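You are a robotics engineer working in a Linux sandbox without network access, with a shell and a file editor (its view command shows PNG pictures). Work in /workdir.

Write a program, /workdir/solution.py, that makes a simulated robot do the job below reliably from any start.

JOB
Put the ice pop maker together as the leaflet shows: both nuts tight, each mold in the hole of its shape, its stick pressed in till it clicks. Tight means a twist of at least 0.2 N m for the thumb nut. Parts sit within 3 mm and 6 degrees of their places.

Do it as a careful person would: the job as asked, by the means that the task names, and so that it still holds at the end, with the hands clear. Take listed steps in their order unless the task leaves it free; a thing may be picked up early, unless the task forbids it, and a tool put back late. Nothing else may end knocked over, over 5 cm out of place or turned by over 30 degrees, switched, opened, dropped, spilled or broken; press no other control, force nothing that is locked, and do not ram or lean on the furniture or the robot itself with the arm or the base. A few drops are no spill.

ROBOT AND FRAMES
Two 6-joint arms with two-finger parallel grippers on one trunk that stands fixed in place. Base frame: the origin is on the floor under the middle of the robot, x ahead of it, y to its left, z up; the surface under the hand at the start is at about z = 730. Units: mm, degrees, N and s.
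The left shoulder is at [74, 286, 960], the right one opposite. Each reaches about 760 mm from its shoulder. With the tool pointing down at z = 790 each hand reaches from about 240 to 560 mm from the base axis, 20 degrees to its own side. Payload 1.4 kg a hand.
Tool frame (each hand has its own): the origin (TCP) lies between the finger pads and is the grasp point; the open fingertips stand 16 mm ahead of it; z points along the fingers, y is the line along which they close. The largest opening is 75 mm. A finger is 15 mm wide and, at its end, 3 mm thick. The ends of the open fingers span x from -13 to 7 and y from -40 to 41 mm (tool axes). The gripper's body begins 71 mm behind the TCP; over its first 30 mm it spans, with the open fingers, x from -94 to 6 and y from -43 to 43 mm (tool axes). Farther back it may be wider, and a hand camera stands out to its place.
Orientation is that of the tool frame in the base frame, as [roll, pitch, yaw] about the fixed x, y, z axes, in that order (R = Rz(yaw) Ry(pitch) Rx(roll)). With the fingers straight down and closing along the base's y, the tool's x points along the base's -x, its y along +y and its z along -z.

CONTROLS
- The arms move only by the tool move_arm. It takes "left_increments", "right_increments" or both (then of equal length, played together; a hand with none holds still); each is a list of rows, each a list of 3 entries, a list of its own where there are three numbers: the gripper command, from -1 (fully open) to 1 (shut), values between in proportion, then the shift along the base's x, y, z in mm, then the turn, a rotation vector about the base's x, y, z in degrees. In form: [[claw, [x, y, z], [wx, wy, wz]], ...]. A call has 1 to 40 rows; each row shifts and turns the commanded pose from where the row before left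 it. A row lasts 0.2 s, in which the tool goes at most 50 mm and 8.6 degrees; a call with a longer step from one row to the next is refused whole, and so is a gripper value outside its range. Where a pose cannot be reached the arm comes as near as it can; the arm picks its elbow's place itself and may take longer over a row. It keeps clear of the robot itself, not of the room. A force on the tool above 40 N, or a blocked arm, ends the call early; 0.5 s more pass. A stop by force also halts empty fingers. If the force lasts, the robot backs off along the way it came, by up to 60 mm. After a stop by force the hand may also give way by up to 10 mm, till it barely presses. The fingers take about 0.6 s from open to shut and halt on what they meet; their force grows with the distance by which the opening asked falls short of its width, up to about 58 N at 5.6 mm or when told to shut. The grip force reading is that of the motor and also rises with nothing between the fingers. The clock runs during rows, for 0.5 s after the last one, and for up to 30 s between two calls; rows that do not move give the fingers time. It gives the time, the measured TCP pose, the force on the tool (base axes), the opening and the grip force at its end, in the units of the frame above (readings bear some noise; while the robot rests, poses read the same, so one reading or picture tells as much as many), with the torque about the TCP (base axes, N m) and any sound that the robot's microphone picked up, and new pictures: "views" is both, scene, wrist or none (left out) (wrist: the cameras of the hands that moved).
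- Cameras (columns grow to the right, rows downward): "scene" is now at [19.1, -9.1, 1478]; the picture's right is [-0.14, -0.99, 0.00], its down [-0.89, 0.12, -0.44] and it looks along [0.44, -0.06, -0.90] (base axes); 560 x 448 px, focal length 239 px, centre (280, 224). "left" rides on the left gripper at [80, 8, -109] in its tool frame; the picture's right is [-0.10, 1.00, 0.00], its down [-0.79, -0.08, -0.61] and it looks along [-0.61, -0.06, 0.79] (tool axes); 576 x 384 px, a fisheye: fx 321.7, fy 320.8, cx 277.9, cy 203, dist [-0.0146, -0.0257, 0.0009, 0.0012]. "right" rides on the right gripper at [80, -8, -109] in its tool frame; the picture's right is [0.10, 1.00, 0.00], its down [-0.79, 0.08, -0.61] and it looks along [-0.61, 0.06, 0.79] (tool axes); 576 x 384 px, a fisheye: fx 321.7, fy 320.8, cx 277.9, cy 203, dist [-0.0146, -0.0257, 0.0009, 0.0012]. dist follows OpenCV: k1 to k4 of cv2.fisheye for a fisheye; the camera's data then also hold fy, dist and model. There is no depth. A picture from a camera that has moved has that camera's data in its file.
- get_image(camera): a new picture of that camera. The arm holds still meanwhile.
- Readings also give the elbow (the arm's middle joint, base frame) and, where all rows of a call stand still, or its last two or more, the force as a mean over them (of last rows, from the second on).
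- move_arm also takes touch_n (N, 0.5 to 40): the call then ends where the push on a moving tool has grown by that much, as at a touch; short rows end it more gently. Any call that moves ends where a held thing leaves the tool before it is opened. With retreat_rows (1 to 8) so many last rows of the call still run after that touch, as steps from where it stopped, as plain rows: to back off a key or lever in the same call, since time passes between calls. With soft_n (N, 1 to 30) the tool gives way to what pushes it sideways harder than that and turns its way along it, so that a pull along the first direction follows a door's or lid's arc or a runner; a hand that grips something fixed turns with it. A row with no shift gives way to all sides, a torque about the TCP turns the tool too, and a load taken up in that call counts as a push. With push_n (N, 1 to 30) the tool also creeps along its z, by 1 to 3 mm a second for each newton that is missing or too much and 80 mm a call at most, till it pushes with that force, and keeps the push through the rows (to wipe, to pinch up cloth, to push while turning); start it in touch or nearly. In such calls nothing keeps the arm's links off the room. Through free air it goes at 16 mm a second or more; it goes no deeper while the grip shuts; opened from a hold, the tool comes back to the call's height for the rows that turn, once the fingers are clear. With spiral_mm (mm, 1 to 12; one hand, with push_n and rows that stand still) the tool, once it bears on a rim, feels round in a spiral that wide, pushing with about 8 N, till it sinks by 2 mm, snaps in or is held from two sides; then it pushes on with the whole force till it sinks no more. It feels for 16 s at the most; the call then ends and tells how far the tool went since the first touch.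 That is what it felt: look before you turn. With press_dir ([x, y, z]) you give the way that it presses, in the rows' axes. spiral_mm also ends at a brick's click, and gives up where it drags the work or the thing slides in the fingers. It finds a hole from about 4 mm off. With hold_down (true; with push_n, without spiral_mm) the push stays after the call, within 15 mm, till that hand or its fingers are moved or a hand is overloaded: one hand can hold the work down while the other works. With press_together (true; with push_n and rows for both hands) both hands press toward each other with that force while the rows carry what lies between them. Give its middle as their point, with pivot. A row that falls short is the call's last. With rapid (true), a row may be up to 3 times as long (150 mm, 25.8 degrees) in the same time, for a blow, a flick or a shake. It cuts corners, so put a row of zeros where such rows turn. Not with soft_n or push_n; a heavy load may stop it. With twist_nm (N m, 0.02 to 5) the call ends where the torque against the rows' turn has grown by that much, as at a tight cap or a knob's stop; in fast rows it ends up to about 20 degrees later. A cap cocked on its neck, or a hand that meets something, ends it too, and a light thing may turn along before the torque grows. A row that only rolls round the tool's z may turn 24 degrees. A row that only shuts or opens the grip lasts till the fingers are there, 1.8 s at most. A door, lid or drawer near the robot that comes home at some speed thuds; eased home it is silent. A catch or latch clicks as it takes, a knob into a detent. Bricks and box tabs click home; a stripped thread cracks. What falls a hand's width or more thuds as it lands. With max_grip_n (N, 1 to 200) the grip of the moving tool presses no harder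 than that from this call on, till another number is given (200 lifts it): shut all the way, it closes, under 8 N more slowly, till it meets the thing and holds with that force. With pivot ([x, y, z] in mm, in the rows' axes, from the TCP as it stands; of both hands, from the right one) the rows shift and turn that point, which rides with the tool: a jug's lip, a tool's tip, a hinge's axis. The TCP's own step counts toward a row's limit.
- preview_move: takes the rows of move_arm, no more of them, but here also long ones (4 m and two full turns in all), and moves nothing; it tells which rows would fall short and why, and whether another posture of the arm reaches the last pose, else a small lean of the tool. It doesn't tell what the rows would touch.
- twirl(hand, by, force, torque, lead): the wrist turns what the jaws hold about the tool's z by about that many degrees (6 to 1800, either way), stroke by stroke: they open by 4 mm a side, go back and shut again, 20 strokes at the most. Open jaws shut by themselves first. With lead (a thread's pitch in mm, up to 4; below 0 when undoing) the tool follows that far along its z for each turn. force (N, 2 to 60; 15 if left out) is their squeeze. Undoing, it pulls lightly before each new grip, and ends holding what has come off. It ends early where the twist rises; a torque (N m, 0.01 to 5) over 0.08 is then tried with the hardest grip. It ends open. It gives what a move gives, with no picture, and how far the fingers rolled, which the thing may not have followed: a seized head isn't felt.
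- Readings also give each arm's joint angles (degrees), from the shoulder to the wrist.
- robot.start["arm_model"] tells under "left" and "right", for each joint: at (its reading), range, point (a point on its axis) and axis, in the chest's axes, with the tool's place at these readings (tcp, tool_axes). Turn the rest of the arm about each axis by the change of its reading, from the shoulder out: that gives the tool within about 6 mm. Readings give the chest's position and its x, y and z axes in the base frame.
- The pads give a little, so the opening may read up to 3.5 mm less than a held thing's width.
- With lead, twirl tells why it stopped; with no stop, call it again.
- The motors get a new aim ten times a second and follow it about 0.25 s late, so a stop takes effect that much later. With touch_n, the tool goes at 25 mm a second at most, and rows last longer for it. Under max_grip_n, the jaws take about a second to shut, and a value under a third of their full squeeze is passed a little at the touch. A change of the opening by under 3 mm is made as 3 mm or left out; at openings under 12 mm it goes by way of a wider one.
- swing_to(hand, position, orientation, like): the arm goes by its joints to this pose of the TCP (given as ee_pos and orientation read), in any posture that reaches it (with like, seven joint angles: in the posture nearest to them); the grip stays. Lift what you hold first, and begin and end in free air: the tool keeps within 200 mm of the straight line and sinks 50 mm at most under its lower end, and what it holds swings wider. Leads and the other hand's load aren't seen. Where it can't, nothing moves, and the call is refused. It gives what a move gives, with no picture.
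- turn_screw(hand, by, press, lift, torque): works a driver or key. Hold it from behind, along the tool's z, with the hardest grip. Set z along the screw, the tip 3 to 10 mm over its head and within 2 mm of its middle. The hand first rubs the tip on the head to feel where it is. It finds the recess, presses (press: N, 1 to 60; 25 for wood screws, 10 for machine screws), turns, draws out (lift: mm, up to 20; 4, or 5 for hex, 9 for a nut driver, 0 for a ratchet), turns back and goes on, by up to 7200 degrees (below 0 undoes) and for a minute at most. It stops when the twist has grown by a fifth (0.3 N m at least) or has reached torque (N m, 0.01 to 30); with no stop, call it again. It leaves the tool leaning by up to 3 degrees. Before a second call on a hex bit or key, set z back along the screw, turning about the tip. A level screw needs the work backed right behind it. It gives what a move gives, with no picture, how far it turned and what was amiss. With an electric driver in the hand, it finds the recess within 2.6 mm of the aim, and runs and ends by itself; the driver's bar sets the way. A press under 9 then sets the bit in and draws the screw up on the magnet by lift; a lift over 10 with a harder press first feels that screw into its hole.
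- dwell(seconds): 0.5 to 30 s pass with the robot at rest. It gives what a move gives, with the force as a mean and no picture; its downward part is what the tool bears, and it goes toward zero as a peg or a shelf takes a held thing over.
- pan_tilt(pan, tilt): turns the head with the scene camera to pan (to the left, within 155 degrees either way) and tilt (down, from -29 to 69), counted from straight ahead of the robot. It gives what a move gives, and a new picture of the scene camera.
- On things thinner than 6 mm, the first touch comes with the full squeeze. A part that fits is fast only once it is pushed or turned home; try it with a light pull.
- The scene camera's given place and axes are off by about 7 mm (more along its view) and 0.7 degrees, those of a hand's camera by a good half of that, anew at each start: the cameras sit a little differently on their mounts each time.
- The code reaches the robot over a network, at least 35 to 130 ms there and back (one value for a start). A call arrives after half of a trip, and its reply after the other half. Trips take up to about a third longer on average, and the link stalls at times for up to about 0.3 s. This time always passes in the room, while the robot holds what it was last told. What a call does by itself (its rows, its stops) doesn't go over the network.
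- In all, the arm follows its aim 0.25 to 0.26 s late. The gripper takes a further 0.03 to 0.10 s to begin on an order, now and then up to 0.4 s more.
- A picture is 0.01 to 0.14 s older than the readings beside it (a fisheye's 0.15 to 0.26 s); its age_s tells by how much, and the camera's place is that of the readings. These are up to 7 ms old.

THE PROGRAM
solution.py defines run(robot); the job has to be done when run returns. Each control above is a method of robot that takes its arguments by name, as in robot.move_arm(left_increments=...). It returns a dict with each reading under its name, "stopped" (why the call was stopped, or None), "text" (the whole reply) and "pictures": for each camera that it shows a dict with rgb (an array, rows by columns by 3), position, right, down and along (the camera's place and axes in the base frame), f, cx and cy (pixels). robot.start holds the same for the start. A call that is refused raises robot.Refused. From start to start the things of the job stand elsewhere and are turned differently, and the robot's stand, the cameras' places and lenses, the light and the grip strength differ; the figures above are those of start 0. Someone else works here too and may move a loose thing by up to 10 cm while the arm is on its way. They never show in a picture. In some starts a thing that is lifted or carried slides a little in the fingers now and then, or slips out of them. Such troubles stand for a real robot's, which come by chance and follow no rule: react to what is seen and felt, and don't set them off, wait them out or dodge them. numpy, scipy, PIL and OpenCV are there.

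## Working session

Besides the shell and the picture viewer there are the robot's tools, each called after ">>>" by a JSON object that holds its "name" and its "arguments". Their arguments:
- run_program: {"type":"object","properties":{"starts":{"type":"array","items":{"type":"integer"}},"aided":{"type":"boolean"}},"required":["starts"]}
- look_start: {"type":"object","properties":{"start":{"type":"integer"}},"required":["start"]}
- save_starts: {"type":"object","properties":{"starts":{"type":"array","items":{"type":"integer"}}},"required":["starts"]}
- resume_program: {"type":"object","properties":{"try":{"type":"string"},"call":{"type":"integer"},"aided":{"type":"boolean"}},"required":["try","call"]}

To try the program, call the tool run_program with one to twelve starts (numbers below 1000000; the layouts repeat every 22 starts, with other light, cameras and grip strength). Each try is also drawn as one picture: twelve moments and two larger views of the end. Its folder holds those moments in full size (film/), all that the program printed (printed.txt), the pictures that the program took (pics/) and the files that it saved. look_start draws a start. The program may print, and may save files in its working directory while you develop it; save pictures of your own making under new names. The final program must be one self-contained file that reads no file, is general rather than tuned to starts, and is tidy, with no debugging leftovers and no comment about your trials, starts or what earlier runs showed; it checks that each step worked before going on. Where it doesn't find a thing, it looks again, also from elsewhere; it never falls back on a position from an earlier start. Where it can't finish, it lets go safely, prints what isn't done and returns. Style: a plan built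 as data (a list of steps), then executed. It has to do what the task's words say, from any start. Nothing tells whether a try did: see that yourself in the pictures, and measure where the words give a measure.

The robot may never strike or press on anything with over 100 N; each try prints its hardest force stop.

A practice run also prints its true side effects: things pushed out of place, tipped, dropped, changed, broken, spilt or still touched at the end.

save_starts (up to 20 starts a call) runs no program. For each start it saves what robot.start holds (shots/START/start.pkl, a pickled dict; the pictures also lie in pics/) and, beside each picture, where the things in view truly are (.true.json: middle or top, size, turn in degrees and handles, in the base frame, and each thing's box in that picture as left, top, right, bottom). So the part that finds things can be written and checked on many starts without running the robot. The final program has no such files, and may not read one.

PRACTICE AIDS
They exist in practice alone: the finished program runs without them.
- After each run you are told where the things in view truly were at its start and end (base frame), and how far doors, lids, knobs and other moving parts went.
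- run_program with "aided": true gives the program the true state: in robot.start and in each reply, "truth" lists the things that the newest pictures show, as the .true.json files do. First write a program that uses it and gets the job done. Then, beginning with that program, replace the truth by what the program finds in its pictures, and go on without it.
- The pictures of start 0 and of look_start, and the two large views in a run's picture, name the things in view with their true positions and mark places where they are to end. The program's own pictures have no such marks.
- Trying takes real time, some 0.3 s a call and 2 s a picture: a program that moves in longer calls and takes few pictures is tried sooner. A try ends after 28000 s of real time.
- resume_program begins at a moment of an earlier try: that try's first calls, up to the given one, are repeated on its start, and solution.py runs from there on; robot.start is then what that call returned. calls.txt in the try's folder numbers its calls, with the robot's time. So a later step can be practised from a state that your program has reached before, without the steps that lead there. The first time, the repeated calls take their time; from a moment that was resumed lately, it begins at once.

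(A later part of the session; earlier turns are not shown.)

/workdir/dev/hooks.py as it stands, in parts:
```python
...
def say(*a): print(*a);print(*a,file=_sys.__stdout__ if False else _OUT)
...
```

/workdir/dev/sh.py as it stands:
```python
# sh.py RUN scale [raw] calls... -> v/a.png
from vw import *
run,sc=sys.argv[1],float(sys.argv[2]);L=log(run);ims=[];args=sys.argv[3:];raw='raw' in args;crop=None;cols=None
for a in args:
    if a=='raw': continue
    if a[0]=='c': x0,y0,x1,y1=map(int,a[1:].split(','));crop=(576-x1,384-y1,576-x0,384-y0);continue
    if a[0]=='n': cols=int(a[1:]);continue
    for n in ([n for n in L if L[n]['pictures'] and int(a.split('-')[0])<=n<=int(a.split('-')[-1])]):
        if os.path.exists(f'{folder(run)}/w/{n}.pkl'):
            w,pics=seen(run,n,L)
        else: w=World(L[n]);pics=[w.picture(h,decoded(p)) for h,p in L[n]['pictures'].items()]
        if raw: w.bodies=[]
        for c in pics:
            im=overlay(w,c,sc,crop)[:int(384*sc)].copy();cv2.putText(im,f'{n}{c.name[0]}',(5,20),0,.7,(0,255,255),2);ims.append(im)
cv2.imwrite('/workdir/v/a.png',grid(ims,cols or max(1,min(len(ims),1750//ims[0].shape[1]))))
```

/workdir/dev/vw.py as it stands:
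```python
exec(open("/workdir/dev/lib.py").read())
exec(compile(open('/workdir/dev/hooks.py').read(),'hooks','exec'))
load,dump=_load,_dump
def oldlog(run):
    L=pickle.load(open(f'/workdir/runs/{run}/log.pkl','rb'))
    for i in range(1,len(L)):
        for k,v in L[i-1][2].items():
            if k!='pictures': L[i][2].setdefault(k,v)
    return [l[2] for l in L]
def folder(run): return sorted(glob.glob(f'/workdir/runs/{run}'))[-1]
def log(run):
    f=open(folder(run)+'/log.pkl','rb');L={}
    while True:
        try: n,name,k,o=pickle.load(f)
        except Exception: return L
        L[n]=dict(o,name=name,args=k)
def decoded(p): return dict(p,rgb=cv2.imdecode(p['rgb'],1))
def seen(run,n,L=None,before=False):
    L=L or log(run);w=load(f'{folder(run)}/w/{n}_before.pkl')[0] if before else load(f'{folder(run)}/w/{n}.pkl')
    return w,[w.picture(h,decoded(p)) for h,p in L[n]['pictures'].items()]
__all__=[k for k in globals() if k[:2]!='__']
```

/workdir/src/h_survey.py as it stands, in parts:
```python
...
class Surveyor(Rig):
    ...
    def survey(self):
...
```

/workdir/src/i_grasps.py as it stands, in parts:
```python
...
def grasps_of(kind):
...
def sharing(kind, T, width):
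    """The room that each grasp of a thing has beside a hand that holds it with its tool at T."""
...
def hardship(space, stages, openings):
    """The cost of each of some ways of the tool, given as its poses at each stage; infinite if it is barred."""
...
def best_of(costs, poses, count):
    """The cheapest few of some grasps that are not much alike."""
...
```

>>> {"name": "run_program", "arguments": {"starts": [0,1,2,4,5,6,7,8,10,11]}}

```text
start 0: the program ran to its end; ended at 57 s after 26 calls; force stops 0; side effects: none; picture: runs/008_start0/film.png
truly, at the start (base frame, mm): freezer base middle [440.0, -65.0, 747.0], turned -90.0 degrees; end stand middle [390.0, -450.0, 782.0], turned -90.0 degrees; end stand middle [485.0, -450.0, 782.0], turned -90.0 degrees; mold plate middle [390.0, 310.0, 761.0], turned 0.0 degrees; round mold middle [300.0, 200.0, 782.0], turned 0.0 degrees; round mold middle [300.0, 138.0, 782.0], turned 0.0 degrees; square mold middle [390.0, 200.0, 782.0], turned 0.0 degrees; square mold middle [390.0, 138.0, 782.0], turned 0.0 degrees; flat mold middle [480.0, 200.0, 782.0], turned 0.0 degrees; flat mold middle [480.0, 138.0, 782.0], turned 0.0 degrees; thumb nut middle [253.0, -460.0, 747.0], turned -173.0 degrees; thumb nut middle [247.0, -303.0, 747.0], turned -158.0 degrees; round pop stick middle [397.0, -408.0, 762.0], turned -39.0 degrees; round pop stick middle [243.0, -398.0, 761.0], turned -180.0 degrees; square pop stick middle [465.0, -355.0, 800.0], turned -90.0 degrees; square pop stick middle [200.0, -249.0, 753.0], turned 176.0 degrees
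truly, at the end (base frame, mm): freezer base middle [440.0, -65.0, 747.0], turned -90.0 degrees; end stand middle [390.0, -450.0, 782.0], turned -90.0 degrees; end stand middle [485.0, -450.0, 782.0], turned -90.0 degrees; mold plate middle [390.0, 310.0, 761.0], turned 0.0 degrees; round mold middle [300.0, 200.0, 782.0], turned 0.0 degrees; round mold middle [300.0, 138.0, 782.0], turned 0.0 degrees; square mold middle [390.0, 200.0, 782.0], turned 0.0 degrees; square mold middle [390.0, 138.0, 782.0], turned 0.0 degrees; flat mold middle [480.0, 200.0, 782.0], turned 0.0 degrees; flat mold middle [480.0, 138.0, 782.0], turned 0.0 degrees; thumb nut middle [253.0, -460.0, 747.0], turned -173.0 degrees; thumb nut middle [247.0, -303.0, 747.0], turned -158.0 degrees; round pop stick middle [397.0, -408.0, 762.0], turned -39.0 degrees; round pop stick middle [243.0, -398.0, 761.0], turned -180.0 degrees; square pop stick middle [465.0, -355.0, 800.0], turned -90.0 degrees; square pop stick middle [200.0, -249.0, 753.0], turned 176.0 degrees
missing []

start 1: the program ran to its end; ended at 64 s after 26 calls; force stops 0; side effects: none; picture: runs/008_start1/film.png
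truly, at the start (base frame, mm): freezer base middle [490.0, -65.0, 747.0], turned -90.0 degrees; end stand middle [440.0, -450.0, 782.0], turned -90.0 degrees; end stand middle [535.0, -450.0, 782.0], turned -90.0 degrees; mold plate middle [440.0, 310.0, 761.0], turned 0.0 degrees; round mold middle [350.0, 200.0, 782.0], turned 0.0 degrees; round mold middle [350.0, 138.0, 782.0], turned 0.0 degrees; square mold middle [440.0, 200.0, 782.0], turned 0.0 degrees; square mold middle [440.0, 138.0, 782.0], turned 0.0 degrees; flat mold middle [530.0, 200.0, 782.0], turned 0.0 degrees; flat mold middle [530.0, 138.0, 782.0], turned 0.0 degrees; thumb nut middle [344.0, -421.0, 747.0], turned 93.0 degrees; thumb nut middle [282.0, -386.0, 744.0], turned -65.0 degrees; round pop stick middle [297.0, -236.0, 762.0], turned 90.0 degrees; round pop stick middle [365.0, -355.0, 800.0], turned -90.0 degrees; square pop stick middle [515.0, -355.0, 800.0], turned -90.0 degrees; square pop stick middle [365.0, -280.0, 800.0], turned -90.0 degrees
truly, at the end (base frame, mm): freezer base middle [490.0, -65.0, 747.0], turned -90.0 degrees; end stand middle [440.0, -450.0, 782.0], turned -90.0 degrees; mold plate middle [440.0, 310.0, 761.0], turned 0.0 degrees; round mold middle [350.0, 200.0, 782.0], turned 0.0 degrees; round mold middle [350.0, 138.0, 782.0], turned 0.0 degrees; square mold middle [440.0, 200.0, 782.0], turned 0.0 degrees; square mold middle [440.0, 138.0, 782.0], turned 0.0 degrees; flat mold middle [530.0, 200.0, 782.0], turned 0.0 degrees; flat mold middle [530.0, 138.0, 782.0], turned 0.0 degrees; thumb nut middle [344.0, -421.0, 747.0], turned 93.0 degrees; thumb nut middle [282.0, -386.0, 744.0], turned -65.0 degrees; round pop stick middle [297.0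, -236.0, 762.0], turned 90.0 degrees; round pop stick middle [365.0, -355.0, 800.0], turned -90.0 degrees; square pop stick middle [515.0, -355.0, 800.0], turned -90.0 degrees; square pop stick middle [365.0, -280.0, 800.0], turned -90.0 degrees; flat pop stick middle [515.0, -280.0, 800.0], turned -90.0 degrees
missing []

start 2: the program ran to its end; ended at 107 s after 34 calls; force stops 0; side effects: none; picture: runs/008_start2/film.png
truly, at the start (base frame, mm): freezer base middle [490.0, -65.0, 747.0], turned -90.0 degrees; end stand middle [440.0, -450.0, 782.0], turned -90.0 degrees; end stand middle [535.0, -450.0, 782.0], turned -90.0 degrees; mold plate middle [440.0, 310.0, 761.0], turned 0.0 degrees; round mold middle [350.0, 200.0, 782.0], turned 0.0 degrees; round mold middle [350.0, 138.0, 782.0], turned 0.0 degrees; square mold middle [440.0, 200.0, 782.0], turned 0.0 degrees; square mold middle [453.0, 124.0, 782.0], turned 109.0 degrees; flat mold middle [530.0, 200.0, 782.0], turned 0.0 degrees; flat mold middle [530.0, 138.0, 782.0], turned 0.0 degrees; thumb nut middle [308.0, -341.0, 747.0], turned 151.0 degrees; thumb nut middle [317.0, -444.0, 747.0], turned -65.0 degrees; round pop stick middle [440.0, -280.0, 800.0], turned -90.0 degrees; round pop stick middle [365.0, -355.0, 800.0], turned -90.0 degrees; square pop stick middle [515.0, -355.0, 800.0], turned -90.0 degrees; square pop stick middle [279.0, -252.0, 752.0], turned -149.0 degrees
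truly, at the end (base frame, mm): freezer base middle [490.0, -65.0, 747.0], turned -90.0 degrees; end stand middle [440.0, -450.0, 782.0], turned -90.0 degrees; end stand middle [535.0, -450.0, 782.0], turned -90.0 degrees; mold plate middle [440.0, 310.0, 761.0], turned 0.0 degrees; round mold middle [350.0, 200.0, 782.0], turned 0.0 degrees; round mold middle [350.0, 138.0, 782.0], turned 0.0 degrees; square mold middle [440.0, 200.0, 782.0], turned 0.0 degrees; square mold middle [453.0, 124.0, 782.0], turned 109.0 degrees; flat mold middle [530.0, 200.0, 782.0], turned 0.0 degrees; flat mold middle [530.0, 138.0, 782.0], turned 0.0 degrees; thumb nut middle [308.0, -341.0, 747.0], turned 151.0 degrees; thumb nut middle [317.0, -444.0, 747.0], turned -65.0 degrees; round pop stick middle [440.0, -280.0, 800.0], turned -90.0 degrees; round pop stick middle [365.0, -355.0, 800.0], turned -90.0 degrees; square pop stick middle [515.0, -355.0, 800.0], turned -90.0 degrees; square pop stick middle [279.0, -252.0, 752.0], turned -149.0 degrees
missing []

start 4: the program ran to its end; ended at 116 s after 34 calls; force stops 0; side effects: none; picture: runs/008_start4/film.png
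truly, at the start (base frame, mm): freezer base middle [540.0, -15.0, 747.0], turned -90.0 degrees; end stand middle [490.0, -400.0, 782.0], turned -90.0 degrees; end stand middle [585.0, -400.0, 782.0], turned -90.0 degrees; mold plate middle [490.0, 360.0, 761.0], turned 0.0 degrees; round mold middle [400.0, 250.0, 782.0], turned 0.0 degrees; round mold middle [354.0, 176.0, 782.0], turned -19.0 degrees; square mold middle [490.0, 250.0, 782.0], turned 0.0 degrees; square mold middle [470.0, 166.0, 782.0], turned -105.0 degrees; flat mold middle [580.0, 250.0, 782.0], turned 0.0 degrees; flat mold middle [580.0, 188.0, 782.0], turned 0.0 degrees; thumb nut middle [335.0, -214.0, 744.0], turned -165.0 degrees; round pop stick middle [490.0, -230.0, 800.0], turned -90.0 degrees; round pop stick middle [314.0, -329.0, 754.0], turned -171.0 degrees; square pop stick middle [565.0, -305.0, 800.0], turned -90.0 degrees; square pop stick middle [362.0, -424.0, 760.0], turned 52.0 degrees; flat pop stick middle [565.0, -230.0, 800.0], turned -90.0 degrees
truly, at the end (base frame, mm): freezer base middle [540.0, -15.0, 747.0], turned -90.0 degrees; end stand middle [490.0, -400.0, 782.0], turned -90.0 degrees; end stand middle [585.0, -400.0, 782.0], turned -90.0 degrees; mold plate middle [490.0, 360.0, 761.0], turned 0.0 degrees; round mold middle [400.0, 250.0, 782.0], turned 0.0 degrees; round mold middle [354.0, 176.0, 782.0], turned -19.0 degrees; square mold middle [490.0, 250.0, 782.0], turned 0.0 degrees; square mold middle [470.0, 166.0, 782.0], turned -105.0 degrees; flat mold middle [580.0, 250.0, 782.0], turned 0.0 degrees; flat mold middle [580.0, 188.0, 782.0], turned 0.0 degrees; thumb nut middle [542.0, -361.0, 747.0], turned -132.0 degrees; thumb nut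 middle [335.0, -214.0, 744.0], turned -165.0 degrees; round pop stick middle [490.0, -230.0, 800.0], turned -90.0 degrees; round pop stick middle [314.0, -329.0, 754.0], turned -171.0 degrees; square pop stick middle [565.0, -305.0, 800.0], turned -90.0 degrees; square pop stick middle [362.0, -424.0, 760.0], turned 52.0 degrees
missing ['nut']

start 5: the program ran to its end; ended at 62 s after 26 calls; force stops 0; side effects: none; picture: runs/008_start5/film.png
truly, at the start (base frame, mm): freezer base middle [440.0, -15.0, 747.0], turned -90.0 degrees; end stand middle [390.0, -400.0, 782.0], turned -90.0 degrees; end stand middle [485.0, -400.0, 782.0], turned -90.0 degrees; mold plate middle [390.0, 360.0, 761.0], turned 0.0 degrees; round mold middle [300.0, 250.0, 782.0], turned 0.0 degrees; round mold middle [294.0, 167.0, 782.0], turned 41.0 degrees; square mold middle [390.0, 250.0, 782.0], turned 0.0 degrees; square mold middle [370.0, 166.0, 782.0], turned 11.0 degrees; flat mold middle [480.0, 250.0, 782.0], turned 0.0 degrees; flat mold middle [480.0, 188.0, 782.0], turned 0.0 degrees; thumb nut middle [235.0, -310.0, 744.0], turned -105.0 degrees; thumb nut middle [239.0, -371.0, 745.0], turned -49.0 degrees; round pop stick middle [390.0, -230.0, 800.0], turned -90.0 degrees; round pop stick middle [328.0, -446.0, 762.0], turned -63.0 degrees; square pop stick middle [465.0, -305.0, 800.0], turned -90.0 degrees; square pop stick middle [315.0, -230.0, 800.0], turned -90.0 degrees
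truly, at the end (base frame, mm): freezer base middle [440.0, -15.0, 747.0], turned -90.0 degrees; end stand middle [390.0, -400.0, 782.0], turned -90.0 degrees; end stand middle [485.0, -400.0, 782.0], turned -90.0 degrees; mold plate middle [390.0, 360.0, 761.0], turned 0.0 degrees; round mold middle [300.0, 250.0, 782.0], turned 0.0 degrees; round mold middle [294.0, 167.0, 782.0], turned 41.0 degrees; square mold middle [390.0, 250.0, 782.0], turned 0.0 degrees; square mold middle [370.0, 166.0, 782.0], turned 11.0 degrees; flat mold middle [480.0, 250.0, 782.0], turned 0.0 degrees; flat mold middle [480.0, 188.0, 782.0], turned 0.0 degrees; thumb nut middle [235.0, -310.0, 744.0], turned -105.0 degrees; thumb nut middle [239.0, -371.0, 745.0], turned -49.0 degrees; round pop stick middle [390.0, -230.0, 800.0], turned -90.0 degrees; round pop stick middle [328.0, -446.0, 762.0], turned -63.0 degrees; square pop stick middle [465.0, -305.0, 800.0], turned -90.0 degrees; square pop stick middle [315.0, -230.0, 800.0], turned -90.0 degrees
missing []

start 6: the program ran to its end; ended at 68 s after 26 calls; force stops 0; side effects: none; picture: runs/008_start6/film.png
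truly, at the start (base frame, mm): freezer base middle [469.0, -59.0, 747.0], turned -90.0 degrees; end stand middle [440.0, -450.0, 782.0], turned -90.0 degrees; end stand middle [535.0, -450.0, 782.0], turned -90.0 degrees; mold plate middle [440.0, 310.0, 761.0], turned 0.0 degrees; round mold middle [350.0, 200.0, 782.0], turned 0.0 degrees; round mold middle [313.0, 128.0, 782.0], turned -172.0 degrees; square mold middle [440.0, 200.0, 782.0], turned 0.0 degrees; square mold middle [440.0, 138.0, 782.0], turned 0.0 degrees; flat mold middle [530.0, 200.0, 782.0], turned 0.0 degrees; flat mold middle [530.0, 138.0, 782.0], turned 0.0 degrees; thumb nut middle [360.0, -480.0, 747.0], turned -23.0 degrees; thumb nut middle [316.0, -377.0, 747.0], turned -85.0 degrees; round pop stick middle [440.0, -280.0, 800.0], turned -90.0 degrees; round pop stick middle [299.0, -279.0, 762.0], turned -121.0 degrees; square pop stick middle [515.0, -355.0, 800.0], turned -90.0 degrees; square pop stick middle [365.0, -280.0, 800.0], turned -90.0 degrees
truly, at the end (base frame, mm): freezer base middle [469.0, -59.0, 747.0], turned -90.0 degrees; end stand middle [440.0, -450.0, 782.0], turned -90.0 degrees; mold plate middle [440.0, 310.0, 761.0], turned 0.0 degrees; round mold middle [350.0, 200.0, 782.0], turned 0.0 degrees; round mold middle [348.0, 145.0, 782.0], turned -173.0 degrees; square mold middle [440.0, 200.0, 782.0], turned 0.0 degrees; square mold middle [440.0, 138.0, 782.0], turned 0.0 degrees; flat mold middle [530.0, 200.0, 782.0], turned 0.0 degrees; flat mold middle [530.0, 138.0, 782.0], turned 0.0 degrees; thumb nut middle [360.0, -480.0, 747.0], turned -23.0 degrees; thumb nut middle [316.0, -377.0, 747.0], turned -85.0 degrees; round pop stick middle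 [440.0, -280.0, 800.0], turned -90.0 degrees; round pop stick middle [299.0, -279.0, 762.0], turned -121.0 degrees; square pop stick middle [515.0, -355.0, 800.0], turned -90.0 degrees; square pop stick middle [365.0, -280.0, 800.0], turned -90.0 degrees; flat pop stick middle [515.0, -280.0, 800.0], turned -90.0 degrees
missing []

start 7: the program ran to its end; ended at 56 s after 26 calls; force stops 0; side effects: none; picture: runs/008_start7/film.png
truly, at the start (base frame, mm): freezer base middle [465.0, -161.0, 747.0], turned -88.0 degrees; end stand middle [440.0, -550.0, 782.0], turned -90.0 degrees; end stand middle [535.0, -550.0, 782.0], turned -90.0 degrees; mold plate middle [440.0, 210.0, 761.0], turned 0.0 degrees; round mold middle [350.0, 100.0, 782.0], turned 0.0 degrees; round mold middle [316.0, 29.0, 782.0], turned 154.0 degrees; square mold middle [440.0, 100.0, 782.0], turned 0.0 degrees; square mold middle [440.0, 38.0, 782.0], turned 0.0 degrees; flat mold middle [530.0, 100.0, 782.0], turned 0.0 degrees; flat mold middle [530.0, 38.0, 782.0], turned 0.0 degrees; thumb nut middle [377.0, -581.0, 747.0], turned -161.0 degrees; thumb nut middle [325.0, -580.0, 747.0], turned -90.0 degrees; round pop stick middle [440.0, -380.0, 800.0], turned -90.0 degrees; round pop stick middle [271.0, -493.0, 754.0], turned 131.0 degrees; square pop stick middle [446.0, -499.0, 760.0], turned 125.0 degrees; square pop stick middle [365.0, -380.0, 800.0], turned -90.0 degrees
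truly, at the end (base frame, mm): freezer base middle [465.0, -161.0, 747.0], turned -88.0 degrees; end stand middle [440.0, -550.0, 782.0], turned -90.0 degrees; end stand middle [535.0, -550.0, 782.0], turned -90.0 degrees; mold plate middle [440.0, 210.0, 761.0], turned 0.0 degrees; round mold middle [350.0, 100.0, 782.0], turned 0.0 degrees; round mold middle [316.0, 29.0, 782.0], turned 154.0 degrees; square mold middle [440.0, 100.0, 782.0], turned 0.0 degrees; square mold middle [440.0, 38.0, 782.0], turned 0.0 degrees; flat mold middle [530.0, 100.0, 782.0], turned 0.0 degrees; flat mold middle [530.0, 38.0, 782.0], turned 0.0 degrees; thumb nut middle [377.0, -581.0, 747.0], turned -161.0 degrees; thumb nut middle [325.0, -580.0, 747.0], turned -90.0 degrees; round pop stick middle [440.0, -380.0, 800.0], turned -90.0 degrees; round pop stick middle [271.0, -493.0, 754.0], turned 131.0 degrees; square pop stick middle [446.0, -499.0, 760.0], turned 125.0 degrees; square pop stick middle [365.0, -380.0, 800.0], turned -90.0 degrees
missing []

start 8: the program ran to its end; ended at 57 s after 26 calls; force stops 0; side effects: none; picture: runs/008_start8/film.png
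truly, at the start (base frame, mm): freezer base middle [490.0, 35.0, 747.0], turned -90.0 degrees; end stand middle [440.0, -350.0, 782.0], turned -90.0 degrees; end stand middle [535.0, -350.0, 782.0], turned -90.0 degrees; mold plate middle [440.0, 410.0, 761.0], turned 0.0 degrees; round mold middle [350.0, 300.0, 782.0], turned 0.0 degrees; round mold middle [350.0, 238.0, 782.0], turned 0.0 degrees; square mold middle [440.0, 300.0, 782.0], turned 0.0 degrees; square mold middle [421.0, 220.0, 782.0], turned -73.0 degrees; flat mold middle [530.0, 300.0, 782.0], turned 0.0 degrees; flat mold middle [530.0, 238.0, 782.0], turned 0.0 degrees; thumb nut middle [353.0, -359.0, 747.0], turned -146.0 degrees; thumb nut middle [436.0, -310.0, 747.0], turned 97.0 degrees; round pop stick middle [440.0, -180.0, 800.0], turned -90.0 degrees; round pop stick middle [365.0, -255.0, 800.0], turned -90.0 degrees; square pop stick middle [281.0, -170.0, 752.0], turned 132.0 degrees; flat pop stick middle [272.0, -248.0, 750.0], turned 17.0 degrees
truly, at the end (base frame, mm): freezer base middle [490.0, 35.0, 747.0], turned -90.0 degrees; end stand middle [440.0, -350.0, 782.0], turned -90.0 degrees; end stand middle [535.0, -350.0, 782.0], turned -90.0 degrees; mold plate middle [440.0, 410.0, 761.0], turned 0.0 degrees; round mold middle [350.0, 300.0, 782.0], turned 0.0 degrees; round mold middle [350.0, 238.0, 782.0], turned 0.0 degrees; square mold middle [440.0, 300.0, 782.0], turned 0.0 degrees; square mold middle [421.0, 220.0, 782.0], turned -73.0 degrees; flat mold middle [530.0, 300.0, 782.0], turned 0.0 degrees; flat mold middle [530.0, 238.0, 782.0], turned 0.0 degrees; thumb nut middle [353.0, -359.0, 747.0], turned -146.0 degrees; thumb nut middle [436.0,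 -310.0, 747.0], turned 97.0 degrees; round pop stick middle [440.0, -180.0, 800.0], turned -90.0 degrees; round pop stick middle [365.0, -255.0, 800.0], turned -90.0 degrees; square pop stick middle [527.0, -300.0, 760.0], turned 138.0 degrees; square pop stick middle [281.0, -170.0, 752.0], turned 132.0 degrees
missing []

start 10: the program ran to its end; ended at 61 s after 26 calls; force stops 0; side effects: none; picture: runs/008_start10/film.png
truly, at the start (base frame, mm): freezer base middle [440.0, -65.0, 747.0], turned -90.0 degrees; end stand middle [390.0, -450.0, 782.0], turned -90.0 degrees; end stand middle [485.0, -450.0, 782.0], turned -90.0 degrees; mold plate middle [390.0, 310.0, 761.0], turned 0.0 degrees; round mold middle [300.0, 200.0, 782.0], turned 0.0 degrees; round mold middle [300.0, 138.0, 782.0], turned 0.0 degrees; square mold middle [390.0, 200.0, 782.0], turned 0.0 degrees; square mold middle [390.0, 138.0, 782.0], turned 0.0 degrees; flat mold middle [480.0, 200.0, 782.0], turned 0.0 degrees; flat mold middle [480.0, 138.0, 782.0], turned 0.0 degrees; thumb nut middle [260.0, -410.0, 747.0], turned 58.0 degrees; thumb nut middle [324.0, -456.0, 747.0], turned 147.0 degrees; round pop stick middle [390.0, -280.0, 800.0], turned -90.0 degrees; round pop stick middle [315.0, -355.0, 800.0], turned -90.0 degrees; square pop stick middle [467.0, -402.0, 760.0], turned -32.0 degrees; square pop stick middle [315.0, -280.0, 800.0], turned -90.0 degrees
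truly, at the end (base frame, mm): freezer base middle [440.0, -65.0, 747.0], turned -90.0 degrees; end stand middle [390.0, -450.0, 782.0], turned -90.0 degrees; end stand middle [485.0, -450.0, 782.0], turned -90.0 degrees; mold plate middle [390.0, 310.0, 761.0], turned 0.0 degrees; round mold middle [300.0, 200.0, 782.0], turned 0.0 degrees; round mold middle [300.0, 138.0, 782.0], turned 0.0 degrees; square mold middle [390.0, 200.0, 782.0], turned 0.0 degrees; square mold middle [390.0, 138.0, 782.0], turned 0.0 degrees; flat mold middle [480.0, 200.0, 782.0], turned 0.0 degrees; flat mold middle [480.0, 138.0, 782.0], turned 0.0 degrees; thumb nut middle [260.0, -410.0, 747.0], turned 58.0 degrees; thumb nut middle [324.0, -456.0, 747.0], turned 147.0 degrees; round pop stick middle [390.0, -280.0, 800.0], turned -90.0 degrees; round pop stick middle [315.0, -355.0, 800.0], turned -90.0 degrees; square pop stick middle [467.0, -402.0, 760.0], turned -32.0 degrees; square pop stick middle [315.0, -280.0, 800.0], turned -90.0 degrees
missing []

start 11: the program ran to its end; ended at 102 s after 34 calls; force stops 0; side effects: none; picture: runs/008_start11/film.png
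truly, at the start (base frame, mm): freezer base middle [540.0, 35.0, 747.0], turned -90.0 degrees; end stand middle [490.0, -350.0, 782.0], turned -90.0 degrees; end stand middle [585.0, -350.0, 782.0], turned -90.0 degrees; mold plate middle [490.0, 410.0, 761.0], turned 0.0 degrees; round mold middle [400.0, 300.0, 782.0], turned 0.0 degrees; round mold middle [400.0, 238.0, 782.0], turned 0.0 degrees; square mold middle [490.0, 300.0, 782.0], turned 0.0 degrees; square mold middle [492.0, 219.0, 782.0], turned -98.0 degrees; flat mold middle [580.0, 300.0, 782.0], turned 0.0 degrees; flat mold middle [580.0, 238.0, 782.0], turned 0.0 degrees; thumb nut middle [353.0, -279.0, 747.0], turned -140.0 degrees; thumb nut middle [332.0, -377.0, 744.0], turned 115.0 degrees; round pop stick middle [490.0, -180.0, 800.0], turned -90.0 degrees; round pop stick middle [465.0, -295.0, 762.0], turned 177.0 degrees; square pop stick middle [565.0, -255.0, 800.0], turned -90.0 degrees; square pop stick middle [415.0, -180.0, 800.0], turned -90.0 degrees
truly, at the end (base frame, mm): freezer base middle [540.0, 35.0, 747.0], turned -90.0 degrees; end stand middle [490.0, -350.0, 782.0], turned -90.0 degrees; end stand middle [585.0, -350.0, 782.0], turned -90.0 degrees; mold plate middle [490.0, 410.0, 761.0], turned 0.0 degrees; round mold middle [400.0, 300.0, 782.0], turned 0.0 degrees; round mold middle [400.0, 238.0, 782.0], turned 0.0 degrees; square mold middle [490.0, 300.0, 782.0], turned 0.0 degrees; square mold middle [492.0, 219.0, 782.0], turned -98.0 degrees; flat mold middle [580.0, 300.0, 782.0], turned 0.0 degrees; flat mold middle [580.0, 238.0, 782.0], turned 0.0 degrees; thumb nut middle [353.0, -279.0, 747.0], turned -140.0 degrees; thumb nut middle [332.0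, -377.0, 744.0], turned 115.0 degrees; round pop stick middle [490.0, -180.0, 800.0], turned -90.0 degrees; round pop stick middle [465.0, -295.0, 762.0], turned 177.0 degrees; square pop stick middle [565.0, -255.0, 800.0], turned -90.0 degrees; square pop stick middle [415.0, -180.0, 800.0], turned -90.0 degrees
missing []
```

```bash
cd /workdir
grep -h "stick\|nut" runs/008_start*/out.txt | awk '{print}' | sort -t/ -k2 -n | head -8; python3 dev/sh.py 008_start4 0.75 raw 16-34
```

```text
missing ['nut']
nut [ 299.5 -338.3  748. ] z[0.02 0.01 1.  ] x[-0.83 -0.55  0.02] sup 0.00/0
nut [ 334.2 -216.9  744.3] z[-0.4  -0.01  0.92] x[-0.67 -0.68 -0.3 ] sup 0.00/0
round stick [ 311.8 -331.9  754.3] z[ 0.15 -0.93 -0.34] x[0.99 0.15 0.02] sup 0.00/0
round stick [ 432.6 -278.5  799.7] z[-0.01  0.    1.  ] x[-0.01  1.   -0.  ] sup 0.00/0
square stick [ 272.3 -249.6  752.5] z[-0.84 -0.49 -0.25] x[-0.22 -0.13  0.97] sup 0.00/0
square stick [ 506.9 -353.8  799.7] z[-0.01 -0.    1.  ] x[-0.  1.  0.] sup 0.00/0
square stick [ 406.7 -171.3  799.3] z[-0.01  0.    1.  ] x[-0.01 -1.    0.  ] sup 0.63/8
```

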